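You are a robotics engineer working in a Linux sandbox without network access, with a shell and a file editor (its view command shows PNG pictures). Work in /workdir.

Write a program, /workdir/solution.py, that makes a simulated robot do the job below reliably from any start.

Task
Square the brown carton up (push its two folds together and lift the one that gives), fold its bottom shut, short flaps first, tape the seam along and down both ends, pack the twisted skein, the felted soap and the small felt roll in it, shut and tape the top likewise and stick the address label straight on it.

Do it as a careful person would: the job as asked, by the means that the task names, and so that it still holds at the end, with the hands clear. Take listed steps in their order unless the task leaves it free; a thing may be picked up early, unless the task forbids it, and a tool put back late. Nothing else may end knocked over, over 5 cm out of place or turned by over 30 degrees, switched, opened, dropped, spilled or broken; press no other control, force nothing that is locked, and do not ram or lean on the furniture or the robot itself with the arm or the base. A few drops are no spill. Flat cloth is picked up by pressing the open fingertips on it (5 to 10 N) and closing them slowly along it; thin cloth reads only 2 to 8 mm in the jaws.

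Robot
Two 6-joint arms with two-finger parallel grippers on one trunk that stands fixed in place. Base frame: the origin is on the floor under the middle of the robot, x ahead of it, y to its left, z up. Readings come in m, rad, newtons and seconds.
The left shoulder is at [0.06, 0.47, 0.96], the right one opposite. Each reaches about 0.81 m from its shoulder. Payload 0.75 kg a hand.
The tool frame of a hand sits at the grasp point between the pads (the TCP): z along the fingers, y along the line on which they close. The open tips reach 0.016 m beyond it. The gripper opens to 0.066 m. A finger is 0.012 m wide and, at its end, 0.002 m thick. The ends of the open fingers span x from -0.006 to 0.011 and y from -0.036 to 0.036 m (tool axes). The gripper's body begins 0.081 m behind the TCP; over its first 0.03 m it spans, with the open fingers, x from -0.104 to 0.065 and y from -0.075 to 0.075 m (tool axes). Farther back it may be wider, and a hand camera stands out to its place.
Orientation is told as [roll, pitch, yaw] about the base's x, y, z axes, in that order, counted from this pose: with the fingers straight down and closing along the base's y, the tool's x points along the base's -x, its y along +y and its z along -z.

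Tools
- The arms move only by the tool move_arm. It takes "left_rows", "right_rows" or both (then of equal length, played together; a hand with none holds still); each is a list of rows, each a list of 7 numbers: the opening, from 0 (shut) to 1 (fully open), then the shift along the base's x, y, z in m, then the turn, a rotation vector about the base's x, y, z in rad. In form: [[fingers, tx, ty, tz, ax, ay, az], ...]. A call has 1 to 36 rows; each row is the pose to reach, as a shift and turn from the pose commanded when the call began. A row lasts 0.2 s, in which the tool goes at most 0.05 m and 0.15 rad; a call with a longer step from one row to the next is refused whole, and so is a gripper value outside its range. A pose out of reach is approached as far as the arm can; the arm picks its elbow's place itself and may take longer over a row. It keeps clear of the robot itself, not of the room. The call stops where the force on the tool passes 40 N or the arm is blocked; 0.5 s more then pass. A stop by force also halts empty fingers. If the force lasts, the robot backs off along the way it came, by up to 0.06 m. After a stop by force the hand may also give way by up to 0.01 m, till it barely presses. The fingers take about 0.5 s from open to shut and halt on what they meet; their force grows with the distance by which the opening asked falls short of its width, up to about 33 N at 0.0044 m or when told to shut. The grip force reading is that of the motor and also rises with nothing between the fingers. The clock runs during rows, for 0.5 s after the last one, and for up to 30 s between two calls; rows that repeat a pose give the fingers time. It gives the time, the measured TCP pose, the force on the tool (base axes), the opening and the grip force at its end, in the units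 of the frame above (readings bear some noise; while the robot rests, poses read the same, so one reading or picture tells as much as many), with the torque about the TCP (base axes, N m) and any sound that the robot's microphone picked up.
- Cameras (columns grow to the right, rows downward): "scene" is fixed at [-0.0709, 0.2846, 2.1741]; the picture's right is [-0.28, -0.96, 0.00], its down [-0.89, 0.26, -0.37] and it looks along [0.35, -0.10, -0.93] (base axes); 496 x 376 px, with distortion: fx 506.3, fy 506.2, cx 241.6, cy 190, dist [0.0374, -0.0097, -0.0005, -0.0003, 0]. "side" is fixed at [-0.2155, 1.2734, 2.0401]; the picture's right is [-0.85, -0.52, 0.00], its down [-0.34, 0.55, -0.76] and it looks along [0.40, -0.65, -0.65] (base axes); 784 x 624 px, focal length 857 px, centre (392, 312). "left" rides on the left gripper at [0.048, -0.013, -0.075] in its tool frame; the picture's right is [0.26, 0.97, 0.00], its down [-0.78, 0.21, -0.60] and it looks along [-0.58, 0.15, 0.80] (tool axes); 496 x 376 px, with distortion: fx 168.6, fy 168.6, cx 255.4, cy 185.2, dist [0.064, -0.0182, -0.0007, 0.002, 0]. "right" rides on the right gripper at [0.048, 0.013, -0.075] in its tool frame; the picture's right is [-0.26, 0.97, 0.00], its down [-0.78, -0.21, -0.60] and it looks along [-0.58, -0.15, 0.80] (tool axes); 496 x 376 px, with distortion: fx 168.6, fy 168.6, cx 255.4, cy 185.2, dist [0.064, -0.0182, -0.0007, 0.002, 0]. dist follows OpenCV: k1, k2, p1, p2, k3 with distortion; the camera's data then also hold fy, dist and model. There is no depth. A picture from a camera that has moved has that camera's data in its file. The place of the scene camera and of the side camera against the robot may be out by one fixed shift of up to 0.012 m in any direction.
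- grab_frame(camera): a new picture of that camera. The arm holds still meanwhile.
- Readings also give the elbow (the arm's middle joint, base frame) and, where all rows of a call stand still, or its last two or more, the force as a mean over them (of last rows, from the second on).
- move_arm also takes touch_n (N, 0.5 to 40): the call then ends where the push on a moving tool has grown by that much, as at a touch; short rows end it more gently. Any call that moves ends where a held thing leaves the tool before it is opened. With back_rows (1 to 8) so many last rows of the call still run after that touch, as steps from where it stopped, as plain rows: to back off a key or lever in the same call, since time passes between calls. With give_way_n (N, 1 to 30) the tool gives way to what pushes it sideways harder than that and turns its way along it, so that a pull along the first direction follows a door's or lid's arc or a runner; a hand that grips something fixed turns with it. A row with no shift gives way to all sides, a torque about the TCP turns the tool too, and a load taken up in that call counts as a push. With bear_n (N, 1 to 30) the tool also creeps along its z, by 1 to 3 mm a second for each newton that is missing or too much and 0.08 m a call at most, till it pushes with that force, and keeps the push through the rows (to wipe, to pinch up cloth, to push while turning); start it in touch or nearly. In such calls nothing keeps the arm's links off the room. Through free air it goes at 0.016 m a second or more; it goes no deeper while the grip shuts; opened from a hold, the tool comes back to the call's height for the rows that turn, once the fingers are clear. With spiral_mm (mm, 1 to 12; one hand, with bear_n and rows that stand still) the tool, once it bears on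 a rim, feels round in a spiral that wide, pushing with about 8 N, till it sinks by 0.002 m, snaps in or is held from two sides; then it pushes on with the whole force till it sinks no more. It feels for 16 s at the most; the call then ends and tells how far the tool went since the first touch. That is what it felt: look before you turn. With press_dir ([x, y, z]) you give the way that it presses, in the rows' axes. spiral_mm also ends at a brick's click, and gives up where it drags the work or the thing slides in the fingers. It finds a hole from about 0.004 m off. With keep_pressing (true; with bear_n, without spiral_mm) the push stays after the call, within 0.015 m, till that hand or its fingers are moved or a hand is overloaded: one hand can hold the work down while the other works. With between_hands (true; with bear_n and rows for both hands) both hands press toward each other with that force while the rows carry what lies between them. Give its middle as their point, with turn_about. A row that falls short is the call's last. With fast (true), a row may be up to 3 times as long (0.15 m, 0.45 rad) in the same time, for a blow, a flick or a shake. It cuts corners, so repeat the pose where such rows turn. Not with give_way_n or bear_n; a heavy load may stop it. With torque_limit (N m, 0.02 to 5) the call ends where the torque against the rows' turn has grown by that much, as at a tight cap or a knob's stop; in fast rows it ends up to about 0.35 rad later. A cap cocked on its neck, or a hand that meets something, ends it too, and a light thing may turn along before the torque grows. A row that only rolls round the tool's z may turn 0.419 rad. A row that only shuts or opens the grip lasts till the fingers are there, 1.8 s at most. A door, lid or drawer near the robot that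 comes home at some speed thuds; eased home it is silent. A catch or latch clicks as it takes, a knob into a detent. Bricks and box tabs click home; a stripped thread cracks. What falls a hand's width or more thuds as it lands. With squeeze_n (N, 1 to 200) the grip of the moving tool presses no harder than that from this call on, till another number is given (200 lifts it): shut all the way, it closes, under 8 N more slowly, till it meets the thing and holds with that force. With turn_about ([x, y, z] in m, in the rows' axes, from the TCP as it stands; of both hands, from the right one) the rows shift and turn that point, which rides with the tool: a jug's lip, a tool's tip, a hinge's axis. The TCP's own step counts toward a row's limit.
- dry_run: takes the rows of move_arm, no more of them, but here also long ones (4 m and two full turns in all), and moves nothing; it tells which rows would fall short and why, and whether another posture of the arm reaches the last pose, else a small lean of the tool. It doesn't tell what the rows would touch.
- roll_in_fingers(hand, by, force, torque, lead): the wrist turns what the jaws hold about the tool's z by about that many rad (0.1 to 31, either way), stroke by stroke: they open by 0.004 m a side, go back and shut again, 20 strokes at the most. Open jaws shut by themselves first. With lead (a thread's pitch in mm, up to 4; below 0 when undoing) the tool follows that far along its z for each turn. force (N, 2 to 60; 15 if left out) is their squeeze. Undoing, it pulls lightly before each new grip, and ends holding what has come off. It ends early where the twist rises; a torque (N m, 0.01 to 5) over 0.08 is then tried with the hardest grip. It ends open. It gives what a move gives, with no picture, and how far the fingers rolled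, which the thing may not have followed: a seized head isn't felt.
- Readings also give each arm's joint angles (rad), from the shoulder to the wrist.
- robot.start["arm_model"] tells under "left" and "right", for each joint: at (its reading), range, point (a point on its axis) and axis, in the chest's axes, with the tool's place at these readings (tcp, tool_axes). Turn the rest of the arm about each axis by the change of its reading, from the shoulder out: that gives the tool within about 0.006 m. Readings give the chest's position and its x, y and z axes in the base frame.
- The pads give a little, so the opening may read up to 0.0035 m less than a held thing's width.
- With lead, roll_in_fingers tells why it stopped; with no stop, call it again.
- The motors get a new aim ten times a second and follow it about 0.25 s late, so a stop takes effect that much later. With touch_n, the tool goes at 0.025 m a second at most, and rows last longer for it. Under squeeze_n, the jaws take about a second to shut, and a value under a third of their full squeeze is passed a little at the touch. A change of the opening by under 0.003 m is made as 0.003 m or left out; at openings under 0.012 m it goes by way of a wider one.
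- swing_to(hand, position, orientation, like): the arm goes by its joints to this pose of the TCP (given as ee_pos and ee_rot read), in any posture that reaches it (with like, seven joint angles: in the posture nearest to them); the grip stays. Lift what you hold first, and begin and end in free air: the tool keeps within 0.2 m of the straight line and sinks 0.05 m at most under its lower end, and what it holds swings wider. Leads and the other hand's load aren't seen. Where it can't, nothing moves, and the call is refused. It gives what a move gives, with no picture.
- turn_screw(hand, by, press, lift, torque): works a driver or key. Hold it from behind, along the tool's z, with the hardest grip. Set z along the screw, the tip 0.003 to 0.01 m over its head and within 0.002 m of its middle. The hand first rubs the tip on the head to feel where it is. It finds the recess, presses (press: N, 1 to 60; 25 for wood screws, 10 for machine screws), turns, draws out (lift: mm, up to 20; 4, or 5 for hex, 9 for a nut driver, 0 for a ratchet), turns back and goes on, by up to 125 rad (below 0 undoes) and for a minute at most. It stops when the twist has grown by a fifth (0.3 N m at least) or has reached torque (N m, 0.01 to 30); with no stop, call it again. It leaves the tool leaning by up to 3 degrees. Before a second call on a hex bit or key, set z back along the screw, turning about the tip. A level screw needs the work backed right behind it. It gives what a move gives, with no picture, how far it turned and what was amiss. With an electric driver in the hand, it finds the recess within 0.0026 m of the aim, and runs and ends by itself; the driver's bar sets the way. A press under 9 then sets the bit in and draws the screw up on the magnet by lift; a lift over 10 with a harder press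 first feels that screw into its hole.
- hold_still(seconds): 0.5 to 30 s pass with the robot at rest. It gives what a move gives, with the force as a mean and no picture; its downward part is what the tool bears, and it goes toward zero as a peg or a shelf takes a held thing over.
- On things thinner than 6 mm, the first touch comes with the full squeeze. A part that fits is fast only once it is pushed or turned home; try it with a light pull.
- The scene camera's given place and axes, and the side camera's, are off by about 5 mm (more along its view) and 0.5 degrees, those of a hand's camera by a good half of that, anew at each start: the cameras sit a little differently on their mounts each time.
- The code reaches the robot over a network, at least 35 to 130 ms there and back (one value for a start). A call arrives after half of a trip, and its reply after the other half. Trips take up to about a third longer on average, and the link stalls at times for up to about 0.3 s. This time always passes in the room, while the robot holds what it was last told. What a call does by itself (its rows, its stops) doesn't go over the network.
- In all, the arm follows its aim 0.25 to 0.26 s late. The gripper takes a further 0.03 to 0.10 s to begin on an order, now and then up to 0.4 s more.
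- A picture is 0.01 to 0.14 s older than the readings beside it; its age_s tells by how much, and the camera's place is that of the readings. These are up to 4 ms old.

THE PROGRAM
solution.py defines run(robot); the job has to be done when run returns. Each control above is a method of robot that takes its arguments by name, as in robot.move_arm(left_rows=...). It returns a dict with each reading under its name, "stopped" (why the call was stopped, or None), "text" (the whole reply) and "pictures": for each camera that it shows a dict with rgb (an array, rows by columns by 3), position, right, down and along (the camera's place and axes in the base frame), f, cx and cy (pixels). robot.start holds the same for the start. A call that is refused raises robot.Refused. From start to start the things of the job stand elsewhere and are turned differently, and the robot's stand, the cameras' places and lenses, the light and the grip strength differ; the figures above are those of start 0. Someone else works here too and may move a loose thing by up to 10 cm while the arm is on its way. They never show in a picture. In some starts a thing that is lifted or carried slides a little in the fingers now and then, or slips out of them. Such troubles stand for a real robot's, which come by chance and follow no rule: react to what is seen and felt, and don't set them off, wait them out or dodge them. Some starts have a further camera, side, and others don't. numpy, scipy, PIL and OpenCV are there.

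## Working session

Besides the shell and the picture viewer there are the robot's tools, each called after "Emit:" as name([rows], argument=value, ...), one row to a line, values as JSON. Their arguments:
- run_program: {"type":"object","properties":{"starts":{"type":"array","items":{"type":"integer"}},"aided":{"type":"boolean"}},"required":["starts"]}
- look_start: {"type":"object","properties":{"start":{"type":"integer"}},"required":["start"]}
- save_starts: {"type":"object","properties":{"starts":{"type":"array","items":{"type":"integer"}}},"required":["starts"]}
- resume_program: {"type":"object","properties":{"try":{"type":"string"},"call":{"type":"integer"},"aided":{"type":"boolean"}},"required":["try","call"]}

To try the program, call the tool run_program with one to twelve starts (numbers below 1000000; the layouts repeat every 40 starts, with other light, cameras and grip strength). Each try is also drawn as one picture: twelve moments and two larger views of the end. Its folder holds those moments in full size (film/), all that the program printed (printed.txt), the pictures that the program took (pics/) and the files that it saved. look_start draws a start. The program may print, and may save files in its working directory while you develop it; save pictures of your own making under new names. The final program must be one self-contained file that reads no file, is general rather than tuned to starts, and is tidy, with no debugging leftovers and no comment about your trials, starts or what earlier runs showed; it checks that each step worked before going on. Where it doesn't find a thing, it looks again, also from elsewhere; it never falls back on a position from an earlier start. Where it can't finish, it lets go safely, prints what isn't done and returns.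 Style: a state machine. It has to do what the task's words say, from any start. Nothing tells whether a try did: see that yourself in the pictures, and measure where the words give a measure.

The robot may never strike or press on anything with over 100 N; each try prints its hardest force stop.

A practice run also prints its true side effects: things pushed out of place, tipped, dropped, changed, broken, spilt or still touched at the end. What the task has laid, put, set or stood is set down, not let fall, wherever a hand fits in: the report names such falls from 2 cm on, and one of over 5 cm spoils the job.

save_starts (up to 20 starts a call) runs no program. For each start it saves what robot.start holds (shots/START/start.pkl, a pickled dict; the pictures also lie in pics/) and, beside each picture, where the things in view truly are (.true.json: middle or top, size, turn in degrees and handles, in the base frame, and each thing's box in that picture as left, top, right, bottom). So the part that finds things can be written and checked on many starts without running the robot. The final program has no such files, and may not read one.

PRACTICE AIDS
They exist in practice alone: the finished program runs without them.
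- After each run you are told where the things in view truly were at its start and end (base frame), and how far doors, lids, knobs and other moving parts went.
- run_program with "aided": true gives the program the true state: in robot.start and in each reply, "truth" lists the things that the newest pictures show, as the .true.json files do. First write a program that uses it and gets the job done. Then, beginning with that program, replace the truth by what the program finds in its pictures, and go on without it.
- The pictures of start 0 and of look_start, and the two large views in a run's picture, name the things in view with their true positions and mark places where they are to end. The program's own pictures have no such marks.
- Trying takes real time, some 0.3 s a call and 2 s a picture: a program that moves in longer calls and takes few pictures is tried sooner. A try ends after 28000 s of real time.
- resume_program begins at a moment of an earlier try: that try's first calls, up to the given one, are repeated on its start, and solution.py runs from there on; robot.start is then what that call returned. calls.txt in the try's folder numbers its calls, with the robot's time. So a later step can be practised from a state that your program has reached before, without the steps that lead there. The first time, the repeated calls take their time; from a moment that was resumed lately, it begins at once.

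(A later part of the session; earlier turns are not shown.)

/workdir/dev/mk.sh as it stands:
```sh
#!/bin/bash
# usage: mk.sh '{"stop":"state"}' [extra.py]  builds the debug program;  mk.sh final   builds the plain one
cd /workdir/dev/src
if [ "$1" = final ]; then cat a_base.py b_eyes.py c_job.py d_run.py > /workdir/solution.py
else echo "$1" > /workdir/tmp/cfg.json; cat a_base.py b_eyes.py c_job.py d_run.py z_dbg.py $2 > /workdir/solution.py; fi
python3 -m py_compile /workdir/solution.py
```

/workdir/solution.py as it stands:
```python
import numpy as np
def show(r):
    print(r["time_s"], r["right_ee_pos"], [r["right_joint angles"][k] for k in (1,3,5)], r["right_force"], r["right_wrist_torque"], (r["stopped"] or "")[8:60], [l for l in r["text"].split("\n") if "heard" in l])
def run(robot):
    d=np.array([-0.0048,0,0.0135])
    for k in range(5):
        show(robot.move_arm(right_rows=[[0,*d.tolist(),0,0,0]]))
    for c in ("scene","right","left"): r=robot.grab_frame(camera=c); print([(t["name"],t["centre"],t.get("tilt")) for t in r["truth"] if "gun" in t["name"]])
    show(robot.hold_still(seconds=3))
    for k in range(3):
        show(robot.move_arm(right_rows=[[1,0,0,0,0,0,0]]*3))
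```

```bash
cd /workdir && dev/mk.sh '{"max":8,"lines":2}' && sed -n 1,560p dev/src/c_job.py
```

```text
# ---------------------------------------------------------------- the job

TRIES = 12
# Angles of flaps from upright, inward. A short flap only passes between long flaps that are ajar.
AJAR, HALF_SHUT, SHUT = -6.0, 25.0, 87.0
GUN_WEIGHT = 3.5 * Z
# The way of the gun's roller, in stretches of points: toward the far end, up from the top, pitch of the gun, push
# toward the far end and push down.
TO_THE_WALL = [[(0.145, 0.04, -98), (0.14, -0.036, -82)]]
ON_THE_WALL = [[(0.119, -0.036, -79, -8)], [(0.119, -0.032, -79, -9)], [(0.119, -0.026, -80, -10)], [(0.119, -0.022, -81, -11.2)]]
UP_THE_WALL = [[(0.119, -0.018, -82, -8.5), (0.119, 0.002, -90, -8)]]
ONTO_THE_TOP = [[(0.119, 0.009, -102, -6.5), (0.115, 0.017, -112, -3), (0.095, 0.014, -116, 0, 2.5)],
                [(0.067, 0.012, -116, 0, 8)]]
OVER_THE_EDGE = [[(0.085, 0.028, -116), (0.07, 0.028, -116), (0.07, 0.012, -116, 0, 8.5)]]
ALONG_THE_TOP = [[(0.03, 0.012, -110, 0, 8.5)],
                 [(0.0, 0.012, -110, 0, 8.5), (-0.03, 0.012, -115, 0, 8.5)],
                 [(-0.06, 0.012, -125, 0, 8), (-0.08, 0.012, -135, 0, 7.5)],
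                 [(-0.105, 0.012, -146, 0, 7.5), (-0.134, 0.006, -155, 0, 2.5), (-0.132, 0.0, -162)]]
DOWN_THE_WALL = [[(-0.126, -0.007, -162)], [(-0.119, -0.007, -162, 2)], [(-0.119, -0.009, -162, 4)], [(-0.119, -0.011, -162, 6)],
                 [(-0.119, -0.028, -158, 6)], [(-0.119, -0.052, -152, 6)]]
EFFORTS = 1.0, 1.12, 1.25, 1.4
# The things to pack and where each is laid: from the carton's middle toward its far end and to the left, and the height
# from which it is lowered by feel. They keep to the near end, so that the far flap has room to be creased.
ITEMS = {"skein": (-0.025, -0.034, 0.043), "soap": (-0.025, 0.029, 0.05), "roll": (-0.033, -0.007, 0.057)}
SIZES = {"skein": (0.15, 0.038, 0.037), "roll": (0.13, 0.037, 0.038), "soap": (0.082, 0.054, 0.032)}
# Where the left hand looks from at first (x, y, z, heading, tilt, roll); the right hand mirrors it.
SURVEY = [(0.30, 0.42, 1.02, 0, 15, 0), (0.33, 0.45, 0.98, -50, 30, 0), (0.34, 0.33, 1.0, -60, 45, 50),
          (0.33, 0.22, 0.98, -30, 20, 90), (0.28, 0.18, 1.0, -20, 35, 0), (0.32, 0.17, 0.96, -50, 40, -60),
          (0.30, 0.20, 1.0, 20, 35, -40), (0.33, 0.30, 0.97, 40, 25, 0), (0.27, 0.33, 1.03, -15, 45, 0),
          (0.2, 0.27, 1.04, -10, 20, 0)]


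def apart(a, b):
    """How far two places (x, y, yaw) differ, with a turn counted 0.1 m from its middle."""
    return norm(np.subtract(a[:2], b[:2])) + 0.1 * abs(math.radians(wrap(a[2] - b[2], 180)))


def harder(stretches, effort):
    return [[(*point[:3], *(effort * push for push in point[3:])) for point in stretch] for stretch in stretches]


def footprint(name, place):
    """The blocks that a thing fills."""
    parts = {"gun": [((0.04, 0.0085), (0.104, 0.104, 0.058)), ((-0.09, -0.018), (0.13, 0.024, 0.046)), ((0.12, -0.035), (0.07, 0.06, 0.054))],
             "label": [((0.026, 0), (0.13, 0.12, 0.075))]}.get(name) or [((0, 0), SIZES[name])]
    return [block(level(place) + rot(Z, place[2]) @ vec(*middle, size[2] / 2), place[2], size) for middle, size in parts]


def sprawl(place, fingers=True):
    """Balls that fill the room which the flat carton, and the hands at its folds, take on the table."""
    spots = [(x, y, 0.012) for x in (-0.097, -0.04, 0.18, 0.237) for y in np.linspace(-0.113, 0.113, 7)]
    spots += [(-0.128, -0.02, 0.026), (-0.128, 0.02, 0.026), (ramp(place[1], 0.1, 0.15, -0.175, -0.128), 0, 0.022),
              (0.272, -0.01, 0.024), (0.272, 0.01, 0.024)] * fingers
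    return np.array([(*(level(place, TABLE + 0.019) + rot(Z, place[2]) @ vec(x, y, 0)), radius) for x, y, radius in spots])


def lying(place, opening):
    """The carton that lies on a long wall at a place, with the short walls raised by an angle."""
    return Carton("lying", *(place + 0.072 * cos(opening) * heading(place[2])), opening - 90)


class Job:
    """A state machine: each state does one step, checks it and names the next state."""

    def __init__(self, robot):
        self.hands = Hands(robot)
        self.L, self.R, self.eyes = self.hands.L, self.hands.R, Eyes(self.hands)
        self.go, self.solid = self.hands.go, self.hands.solid
        self.places, self.homes, self.flat, self.opening, self.carton, self.front = {}, {}, None, 0, None, 0.2
        self.visits, self.packed, self.taped, self.labelled = collections.Counter(), set(), set(), False
        self.maybe, self.goal, self.seat, self.label_grip, self.label_bite = [], None, None, None, 0.03

    def step(self, state):
        """Run one state and name the next."""
        self.visits[state] += 1
        if self.visits[state] > TRIES:
            return "give_up"
        try:
            return getattr(self, state)()
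        except (Trouble, self.hands.robot.Refused) as trouble:
            print(f"{state}: {trouble}")
            return "done" if state == "give_up" else "recover"

    def next_step(self):
        """The step that the squared carton, as it was last seen, is ready for."""
        pose, (far, left, near, right) = self.carton.pose, self.carton.flaps
        if pose in ("lying", "on end"):
            return "stand_up" if pose == "lying" else "set_upright"
        if pose in self.taped:
            return "tip_over" if pose == "bottom up" else "press_label" if self.label_on_top() is not None else "take_label"
        if self.to_pack:
            return "pick" if max(left, right) < -25 else "spread"
        if min(left, right) > 72:
            return "check_tape"
        if right > HALF_SHUT:
            return "shove" if self.astray else "fold_near" if abs(left) < 12 else "fold_right"
        if not -14 < left < (3 if pose == "upright" else 14):
            return "spread" if left > 0 else "gather"
        creased = far > SHUT - 4 * min(self.visits["crease_far"], 4) and self.visits["crease_far"] > self.visits["fold_right"]
        return "fold_near" if creased and near > 30 else "fold_short"

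    @property
    def to_pack(self):
        return [name for name in ITEMS if name not in self.packed and self.carton.pose == "upright"]

    # ------------------------------------------------------------ mishaps

    def put_back(self, arm):
        """Set the thing in this hand down at its home."""
        name = arm.holds
        place, way = self.homes[name]
        if name == "gun":
            way = [(p - axes @ (self.seat[0] + self.seat[1] @ HANDLE), axes) for p, axes in way]
        self.hands.enter(arm, [(0.0,)], lambda: way)
        self.go({arm: [way[1], (way[2][0] + 0.002 * Z, None, None, 0.3 * GUN_WEIGHT * (name == "gun"))]}, step=0.009)
        self.hands.jaws([arm], 1, NONE)
        self.note(name, place)
        self.go({arm: way[0]})

    def free_hands(self):
        """Set down what the hands hold, but for the label, and back them off. What has slipped out is sought below."""
        for arm in (self.R, self.L):
            if arm.holds in self.homes and arm.width < 0.012:
                self.places[arm.holds], arm.holds = level(arm.p, self.places[arm.holds][2]), None
            if arm.holds == "carton":
                self.hands.lower(arm, 0.06 * (arm.width > 0.001))
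            if arm.holds == "carton" or not arm.holds and arm.width > 0.001:
                self.let_go(arm)
            if arm.holds == "gun":
                self.go({arm: (arm.aim[0] + 0.025 * unit(level(arm.p + arm.R @ self.roller - self.carton.top, 0)), None, None, GUN_WEIGHT)}, step=0.008)
                bent = [arm.eased(max(arm.aim_q[2], elbow)) for elbow in (0.7, 0.78, 0.86, 0.95)]
                below = self.solid["stand"] + self.solid["table"]
                self.go({arm: [arm.aim] + [(p, axes) for p, axes in bent if not overlap(arm.balls(p - 0.02 * Z, axes), below)]}, swing=0.05)
            back = 0.08 * level(arm.shoulder - arm.p, 0) + np.clip(1.1 - arm.p[2], 0.0, 0.12) * Z
            self.go({arm: (arm.aim[0] + back, None, None, NONE)}, step=0.015)
            self.hands.settle(arm, within=0.006)
            if arm.holds in self.homes:
                self.put_back(arm)

    def recover(self):
        self.free_hands()
        return "survey" if not self.carton else "inspect_lying" if self.carton.pose == "lying" and not self.maybe else "inspect"

    def give_up(self):
        steps = {"square the carton up": self.opening > 72, "shut and tape its bottom": "bottom up" in self.taped,
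                 **{f"pack the {name}": name in self.packed for name in ITEMS},
                 "shut and tape its top": "upright" in self.taped, "stick the label on straight": self.labelled}
        print("Not done:", ", ".join(step for step, done in steps.items() if not done))
        self.free_hands()
        return "done"

    # ------------------------------------------------------------ looking

    def lookout(self, arm, target, bearing=105, rise=42, away=0.27):
        """A pose from which the hand's camera has a target clear of the fingers."""
        toward = bearing * arm.side
        return target + away * (cos(rise) * heading(toward) + sin(rise) * Z), lean(toward + 180, 78 - rise), 1, NONE

    def note(self, name, place):
        self.places[name], self.solid[name] = place, footprint(name, place)

    def locate(self, name, arm):
        """Find a thing anew: from where the hand is, else from other sides. Tells whether it lay as it was thought to."""
        old, views = self.places[name], [self.eyes.look(arm), self.eyes.look()]
        for bearing in (None, 130, 175, 90):
            if bearing:
                self.hands.travel({arm: self.lookout(arm, level(old), -bearing, 55, 0.3)})
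                views = views[-2:] + [self.eyes.look(arm), self.eyes.look()]
            place, score = spot(name, views, old, 0.25 if bearing else 0.13)
            if score > 0.45:
                self.note(name, level(place, old[2] + wrap(place[2] - old[2], 180)))
                return not bearing and apart(old, place) < 0.015
        raise Trouble(f"the {name} is not to be seen")

    def lies_before(self, arm, name):
        """Whether a hand that is close to a thing sees it in its place."""
        view, place = self.eyes.look(arm), self.places[name]
        if name == "label":
            off, share = label_offset(view, place)
            return share > 0.45 and norm(off) < 0.02
        return apart(spot(name, [view], place, 0.13)[0], place) < 0.025

    def reach_for(self, arm, name, options, way_for):
        """Go to the second point of the best way to a thing, and see at both points that it still lies there. Gives that way."""
        for attempt in range(5):
            chosen = self.hands.enter(arm, options, way_for, [name])
            if self.locate(name, arm):
                way = way_for(*chosen)
                self.go({arm: way[1]}, free=True)
                if attempt > 1 or self.lies_before(arm, name):
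                    return way
                self.go({arm: way[0]})
        raise Trouble(f"the {name} does not stay where it is seen")

    def taken(self, arm, name, way):
        """Note that a hand has taken a thing by this way; the tape gun keeps its first home."""
        arm.holds, self.solid[name] = name, []
        if name in ITEMS or name not in self.homes:
            self.homes[name] = self.places[name], [pose[:2] for pose in way]

    def watch(self, *arms, flaps=()):
        """Find the carton anew, and the angles of these flaps; these arms are free to go and look."""
        for bearing, span, least in ((105, 0.13, 0.72), (135, 0.13, 0.68), (80, 0.24, 0.64)):
            if arms:
                self.hands.travel({arm: self.lookout(arm, self.carton.middle + 0.03 * Z, bearing, 51, 0.29) for arm in arms})
            numbers, share, carton = find_carton([self.carton] + self.maybe, self.eyes.look_all(), flaps, span)
            if share > least:
                carton.numbers = numbers
                self.carton, self.solid["carton"], self.maybe = carton, carton.blocks(), []
                return
        raise Trouble("the carton does not show as it should")

    def confirm(self):
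        """Make sure that nobody has moved the carton while a hand was on its way."""
        numbers, share, carton = find_carton([self.carton], self.eyes.look_all(), (), 0.13)
        if share > 0.68 and apart(numbers, carton.numbers) > 0.015:
            carton.numbers = numbers
            raise Trouble("the carton has been moved")

    def inspect(self):
        """Look at the squared carton with the free hands, and name the step that it is ready for."""
        loose = self.carton.pose in {"bottom up", "upright"} - self.taped
        self.watch(*(arm for arm in (self.L, self.R) if not arm.holds), flaps=FLAPS * loose)
        return self.next_step()

    def watch_lying(self, wide=0.132):
        """Find the lying carton anew, flat or opened by some angle; tells whether it shows."""
        views = self.eyes.look_all()

        def find(place, angle, span):
            if angle < 5:
                return *find_flat(views, place, span, min(40, 8 + 230 * span)), 0
            numbers, share = lying(place, angle).fit(views, span)
            return numbers[:3] + 0.072 * sin(numbers[3]) * heading(numbers[2]), share, 90 + numbers[3]

        others = sorted((a for a in (0, 12, 26, 42, 58, 74, 88) if abs(a - self.opening) > 5), key=lambda a: abs(a - self.opening))
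        for angle, span in [(self.opening, 0.024), (self.opening, wide)] + [(a, wide) for a in others]:
            place, share, angle = find(self.flat, angle, span)
            if share > 0.6:
                place, share, angle = find(place, angle, 0.006)
            if share > 0.72:
                self.flat, self.opening, self.carton = place, angle, lying(place, angle)
                self.solid["carton"] = self.carton.blocks() if angle else []
                return True
        return False

    def lies_still(self):
        place, opening = self.flat, self.opening
        return self.watch_lying() and apart(place, self.flat) < 0.008 and abs(opening - self.opening) < 6

    def inspect_lying(self):
        """Look at the lying carton with both hands, and name the step that it is ready for."""
        middle = level(self.flat, TABLE + 0.07 * sin(self.opening)) + 0.07 * cos(self.opening) * heading(self.flat[2])
        for bearing, away, wide in ((125, 0.27, 0.132), (100, 0.33, 0.25)):
            self.hands.travel({arm: self.lookout(arm, middle, bearing, away=away) for arm in (self.L, self.R)})
            if self.watch_lying(wide):
                return "make_room" if self.opening < 14 else "flatten" if self.opening < 72 else "stand_up"
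        raise Trouble("the lying carton is not to be seen")

    def survey(self):
        """Look round with both hands, calibrate on what is seen and find the things."""
        self.solid["back"], views = [between((0.5, -1, 0), (1, 1, 1.04))], []
        for x, y, z, toward, tilt, roll in SURVEY:
            self.hands.travel({arm: (vec(x, y * arm.side, z), lean(toward * arm.side, tilt, roll * arm.side), 1)
< truncated lines 267-302 >
...0.015, -0.01),
                           0.385 if self.carton.pose == "upright" else 0.36, 0.028)
        return level(place, azimuth(place - self.R.shoulder) - ramp(self.R.range_to(place), 0.62, 0.65, 84, 87.5))

    @property
    def astray(self):
        return apart(self.carton.numbers, self.taping_berth()) > 0.035 + 0.01 * self.visits["shove"]

    @property
    def packing_y(self):
        """The farther off the table is, the nearer to the left arm the carton is packed."""
        return ramp(self.front, 0.28, 0.38, 0.04, 0.09)

    def crowding(self, place, fingers=True):
        """How much the flat carton would run into other things at this place."""
        balls = sprawl(place, fingers)
        return overlap(balls, self.solid["gun"]) + 0.5 * overlap(balls, [b for name in ITEMS for b in self.solid[name]])

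    def hindrance(self, name, place):
        """How much a thing to pack would be in the way at this place: of squaring, or of the hand beside the open carton."""
        return overlap(sprawl(self.goal), footprint(name, place)) + max(0.0, self.packing_y + 0.21 - place[1])

    def make_room(self):
        """Choose where both hands get at the flat carton's folds, and name what has to be done first."""
        def cost(place):
            left, right = (level(place) + along * heading(place[2]) for along in (-0.12, 0.26))
            return (10 * self.crowding(place) + 3 * max(0.0, abs(place[0] - x - 0.01) - 0.02) + max(0.0, abs(place[1] - 0.12) - 0.04)
                    + 4 * max(0.0, self.R.range_to(right) - 0.58) + 0.004 * max(0.0, abs(place[2] + 86) - 8)
                    + 0.05 * max(0.0, place[2] + 25 - azimuth(left - self.L.shoulder))
                    + 0.3 * apart(place, self.flat) + 5 * self.crowding((place + self.flat) / 2, False))

        if "gun" not in self.homes and self.R.range_to(self.taping_berth()) > 0.645:
            return "ease_gun"
        x = max(0.37, self.front + 0.07)
        best = min((vec(x + dx, self.flat[1] + dy, yaw) for dx in (-0.015, 0, 0.02, 0.04)
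                    for dy in np.arange(-0.1, 0.061, 0.01) for yaw in range(-102, -69, 6)), key=cost)
        stays = cost(self.flat) < cost(best) + 0.07 * (1 + self.visits["slide"])
        self.goal = self.flat if stays else best
        if self.visits["clear"] < 5 and any(self.hindrance(name, self.places[name]) > 0.004 for name in ITEMS):
            return "clear"
        return "square" if stays else "slide"

    def clear(self):
        """Lay the thing that is most in the way aside."""
        L, name = self.L, max(ITEMS, key=lambda name: self.hindrance(name, self.places[name]))
        others = [b for other in ITEMS if other != name for b in self.solid[other]]

        def dislike(place):
            spots = [(k * SIZES[name][0], 0) for k in (-0.4, 0.4)] + [(0, -0.022), (0, 0.022)]
            room = np.array([(*(level(place, TABLE + 0.019) + rot(Z, place[2]) @ vec(x, y, 0)), 0.04) for x, y in spots])
            return 60 * (overlap(room, others) + self.hindrance(name, place - 0.025 * Y)) + apart(place, self.places[name])

        def down(*place):
            return [(level(place, L.aim[0][2] + z), rot(Z, place[2] - azimuth(-L.aim[1][:, 0])) @ L.aim[1]) for z in (0.06, 0.025, 0)]

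        if self.grasp(name):
            leftmost = max(0.39, *(self.places[other][1] for other in ITEMS))
            places = [vec(x, y, yaw) for x in np.arange(max(0.31, self.front + 0.08), self.front + 0.26, 0.02)
                      for y in np.arange(leftmost, 0.25, -0.015) for yaw in (-25, 0, 25)]
            place = self.hands.choose(L, [(dislike(place), *place) for place in places], down)[0]
            self.homes[name] = vec(*place), down(*place)
            self.go({L: (L.aim[0] + 0.06 * Z,)}, step=0.015)
            self.put_back(L)
        return "make_room"

    def ease_gun(self):
        """The tape gun keeps the carton too far from the right arm: move it aside by less than it may be out of place."""
        R, shift = self.R, -0.03 * Y
        if self.grasp_gun([(0.0, tilt, 0) for tilt in (25, 30, 35, 40)]):
            place, way = self.homes["gun"]
            self.homes["gun"] = place + shift, [(p + shift, axes) for p, axes in way]
            self.go({R: (R.aim[0] + shift, None, None, 0.7 * GUN_WEIGHT)}, step=0.005)
            self.let_go(R)
            self.note("gun", place + shift)
        return "make_room"

    def slide(self):
        """Drag the flat carton to its goal under the fingertips; to turn it takes both hands."""
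        start, goal = self.flat, self.goal

        def drag(along, toward, tilt):
            R, places = lean(toward, tilt), [start + (goal - start) * k for k in (0, 0.5, 1)]
            way = [tip_at(level(p, TABLE + 0.007) + along * heading(p[2]), rot(Z, p[2] - start[2]) @ R, 1,
                          4 * units(level(p - start, 0)) - 6 * Z) for p in places]
            return [(way[0][0] + 0.06 * Z, R, 1, NONE)] + way + [(way[-1][0] + 0.1 * Z, way[-1][1], 1, NONE)]

        def options(arm, *alongs):
            return {arm: [(5 * abs(along - 0.07) + 0.02 * tilt, along, azimuth(level(start) + along * heading(start[2]) - arm.shoulder), tilt)
                          for along in alongs or (-0.03, 0.02, 0.07, 0.12, 0.17) for tilt in (0, 6, 12)]}

        def cost(team):
            return sum(self.hands.choose(arm, team[arm], drag)[2] for arm in team) + 0.2 * abs(goal[2] - start[2]) * (len(team) == 1)

        team = min(options(self.L), options(self.R), {**options(self.L, -0.06), **options(self.R, 0.2)}, key=cost)
        ways = {arm: drag(*self.hands.enter(arm, team[arm], drag)) for arm in team}
        if self.lies_still():
            self.go({arm: way[1:-1] for arm, way in ways.items()}, step=0.01)
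            self.go({arm: (arm.p + 0.08 * Z, None, None, NONE) for arm in team})
            self.flat = goal
        return "inspect_lying"

    def square(self):
        """Push the two folds together, lift the right one, and bend the walls well over so that they spring back square."""
        L, R, yaw = self.L, self.R, self.flat[2]
        e, shift, effort = heading(yaw), np.clip(self.flat[1] - 0.05, 0.05, 0.12), ramp(self.visits["square"], 1, 4, 1, 1.4)
        left, right = level(self.flat) - 0.128 * e, level(self.flat) + 0.268 * e

        def both(up, inward=0.0, force=0.0):
            return {L: tip_at(left + inward * e + up * Z, lean(yaw, 4), 0.6, force * e),
                    R: tip_at(right - inward * e + up * Z, lean(yaw + 180, 14), 0, -force * e)}

        def lifted(angles, effort=1.0):
            ways = {L: [], R: []}
            for angle in angles:
                force = min(effort * np.interp(angle, [0, 10, 30, 60, 90], [19, 17, 10, 7, 6]), L.hardest(e), R.hardest(e))
                slide, arc = ramp(angle, 30, 90, 0, 1), SHORT * ((cos(angle) - 1) * e + sin(angle) * Z)
                ways[L].append(tip_at(left + slide * (shift * e + 0.008 * Z), lean(yaw, ramp(angle, 14, 85, 4, 52)), None, force * e))
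                ways[R].append(tip_at(right + slide * (shift * e - 0.025 * Z) + arc, lean(yaw + 180, ramp(angle, 40, 90, 14, 0)), None, -force * e))
            return ways

        def over(angle, force):
            return tip_at(top + 0.125 * (cos(angle) * e + (sin(angle) - 1) * Z),
                          lean(yaw + 160, ramp(angle, 100, 140, 0, 25), -20), None, force * (-4 * e - 10 * Z))

        self.hands.travel({arm: (p, axes, 1) for arm, (p, axes, *_) in both(0.09).items()})
        if not self.lies_still():
            return "inspect_lying"
        self.go(both(0.015), step=0.02, free=True)
        self.hands.settle(L, R, within=0.003)
        self.go(both(-0.006), step=0.005)
        left[2], right[2] = L.tip[2] + 0.0028, R.tip[2] + 0.005
        self.go(both(0.0), step=0.005)
        self.hands.creep(both(0.0, 0.018), 4)
        self.go(both(0.0, 0.02, 2), step=0.005)
        left, right = L.tip, R.tip
        self.go(lifted([0], effort), step=0.005)
        span = norm(L.tip - R.tip)
        self.go(lifted([2, 4, 6, 8, 10, 14, 18, 22, 26, 30], effort), step=0.006)
        if not 0.004 < span - norm(L.tip - R.tip) < 0.03:
            self.go(lifted([20, 10, 4], 0.4), step=0.01)
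            self.go({arm: [(arm.p + k * 0.02 * e + 0.005 * Z, None, None, NONE), (arm.p + k * 0.04 * e + 0.09 * Z,)]
                     for arm, k in ((L, -1), (R, 1))})
            return "inspect_lying"
        self.go(lifted(range(40, 91, 10)), step=0.01)
        self.flat, self.opening, top = self.flat + shift * e, 84, R.tip - 0.004 * Z
        self.go({R: tip_at(top, R.aim[1], None, -5 * e - 10 * Z)}, step=0.005)
        self.go({L: [tip_at(L.tip + 0.05 * Z - 0.03 * e, L.aim[1], None, NONE), tip_at(left + 0.19 * Z - 0.1 * e, lean(yaw, 13))]})
        self.go({R: [over(angle, ramp(angle, 90, 120, 1, 0.3)) for angle in range(95, 151, 5)]}, step=0.01)
        self.go({R: [over(angle, 0) for angle in range(150, 99, -10)] + [(top + 0.06 * Z,), (top + 0.1 * Z + 0.02 * e,)]}, step=0.02)
        self.solid["carton"] = lying(self.flat, self.opening).blocks()
        return "inspect_lying"

    def flatten(self):
        """Press a carton that is only ajar flat again, to begin anew."""
        e, axes = heading(self.flat[2]), lean(self.flat[2] + 180, 10)
        way = [tip_at(level(self.flat, TABLE + 0.004) + (0.05 + SHORT * cos(angle)) * e + SHORT * sin(angle) * Z, axes, 1, -5 * Z)
               for angle in np.linspace(self.opening, 0, 8)]
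        self.hands.travel({self.R: (way[0][0] + 0.04 * Z, axes, 1)})
        self.go({self.R: way + [(way[-1][0] + 0.1 * Z, axes, 1, NONE)]}, step=0.015)
        self.opening = 8
        return "inspect_lying"

    # ------------------------------------------------------------ holding the carton by a flap

    def pinch(self, arm, flap, options, onward=lambda p, R, *more: []):
        """Take hold of a flap. Options: dislike, along, tilt, roll and what more the way onward needs. Gives that way."""
        def way(along, tilt, roll, *more):
            p, R = self.carton.pinched(flap, self.carton.flaps[flap], along, tilt, roll)
            off = self.carton.pinched(flap, self.carton.flaps[flap], along, tilt, roll, 0.11)[0]
            poses = [(off - 0.02 * R[:, 2], R, 1, NONE), (p, R)] + onward(p, R, *more)
            return poses + [self.withdrawn(*poses[-1])]

        chosen = self.hands.enter(arm, options, way)
        poses = way(*chosen)
        self.confirm()
        self.go({arm: poses[1]}, step=0.015)
        self.hands.jaws([arm], 0)
        if not 0.001 < arm.width < 0.009:
            raise Trouble("no flap is between the fingers")
        arm.holds = "carton"
        return poses[2:-1], *chosen[3:]

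    @staticmethod
    def withdrawn(p, R):
        return p - 0.035 * R[:, 2] + 0.025 * Z, R

    def let_go(self, *arms):
        self.hands.jaws(arms, 1, NONE)
        self.go({arm: self.withdrawn(*arm.aim) for arm in arms})

    def swing(self, p, R, after, heights, sense=1):
        """The way of a hand that holds the carton while this turns into another pose; heights are those of its middle."""
        start, axis = self.carton, sense * rotvec(after.attitude @ self.carton.attitude.T)
        way = []
        for k, height in zip(np.linspace(0, 1, len(heights)), heights):
            Q = rot(Z, start.yaw + k * (after.yaw - start.yaw)) @ turn(k * axis) @ rot(Z, -start.yaw)
            way.append((level(start.middle + k * (after.middle - start.middle), TABLE + height) + Q @ (p - start.middle), Q @ R))
        return way

    def expect(self, after):
        """The carton is about to be moved; till it is seen again, it may also be as it was."""
        self.carton, self.solid["carton"], self.maybe = after, after.blocks(), [self.carton]

    def set_down(self, arm, way, after):
        self.expect(after)
        self.go({arm: way[:-1]}, step=0.025)
        self.go({arm: (*way[-1], None, -2 * Z)}, step=0.01)

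    def carry(self, arm, place):
        """Slide the carton, which this hand holds, to a place."""
        after, lift = self.carton.at(place), self.carton.lift
        self.set_down(arm, self.swing(*arm.aim, after, (lift + 0.004, lift + 0.01, lift + 0.01, lift + 0.01, lift + 0.008, lift)), after)

    def stand_up(self):
        """Take a short bottom flap and stand the carton on its other end; its weight shears it meanwhile."""
        goals = {yaw: Carton("bottom up", *self.berth(yaw, 0.03), -20) for yaw in (-85, -70, -55)}

        def onward(p, R, yaw):
            return self.swing(p, R, goals[yaw], (0.074, 0.13, 0.17, 0.18, 0.185, 0.175, 0.16, 0.1215))

        options = [(0.01 * abs(tilt - 45) + 0.01 * abs(yaw + 85) + 5 * abs(along + 0.015), along, tilt, roll, yaw)
                   for along in (-0.015, -0.04) for tilt in (30, 45, 55) for roll in (0, 180) for yaw in goals]
        way, yaw = self.pinch(self.L, NEAR, options, onward)
        self.set_down(self.L, way, goals[yaw])
        self.let_go(self.L)
        return self.inspect()

    # ------------------------------------------------------------ shutting an end

    def hold(self, arm, along, place):
        """Take the right long flap toward one end, raise it upright, slide the carton to a place, and press it down."""
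        carton, after = self.carton, Carton(self.carton.pose, *place)

        def onward(p, axes, *grasp):
            raised = [carton.pinched(RIGHT, angle, *grasp) for angle in np.linspace(carton.flaps[RIGHT], AJAR, 4)]
            return raised + self.swing(*raised[-1], after, [after.lift] * 3)

        grasps = [(along, -np.sign(along) * tilt, roll) for tilt in (0, 10, 20, 30, 42) for roll in (0, 180)]
        way, *_ = self.pinch(arm, RIGHT, [(0.02 * abs(abs(grasp[1]) - 20), *grasp, *grasp) for grasp in grasps], onward)
        self.go({arm: [(*pose, None, -2 * Z) for pose in way[:4]]}, step=0.012)
        carton.flaps[RIGHT] = AJAR
        if apart(after.numbers, carton.numbers) > 0.025:
            self.carry(arm, place)
        self.go({arm: (None, None, None, -4 * Z)})
        self.watch(self.hands.other(arm))

    def push_short(self, flap, angles, aside, tilt, grip, force):
        """The way of two fingertips on a short flap, so far to the left of its middle."""
        inward, left = self.carton.crease(flap)[2], heading(self.carton.yaw + 90)
        axes = lean(azimuth(inward), tilt)
        arc = [tip_at(self.carton.on_flap(flap, angle, 0.05, 0.003) + aside * left, axes, grip, force * (cos(angle) * inward - sin(angle) * Z))
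               for angle in angles]
        return [(arc[0][0] - 0.06 * inward + 0.02 * Z, axes, grip, NONE), (arc[0][0] - 0.025 * inward, axes)] + arc

    def true_up(self):
        """Take a short flap in each hand, and bring the walls square while the carton slides to lie between the arms."""
        yaw = ramp(self.R.range_to(self.berth(-80, 0.02)), 0.61, 0.65, -80, -98)
        after, grasps = Carton(self.carton.pose, *self.berth(yaw, 0.02)), {}
```

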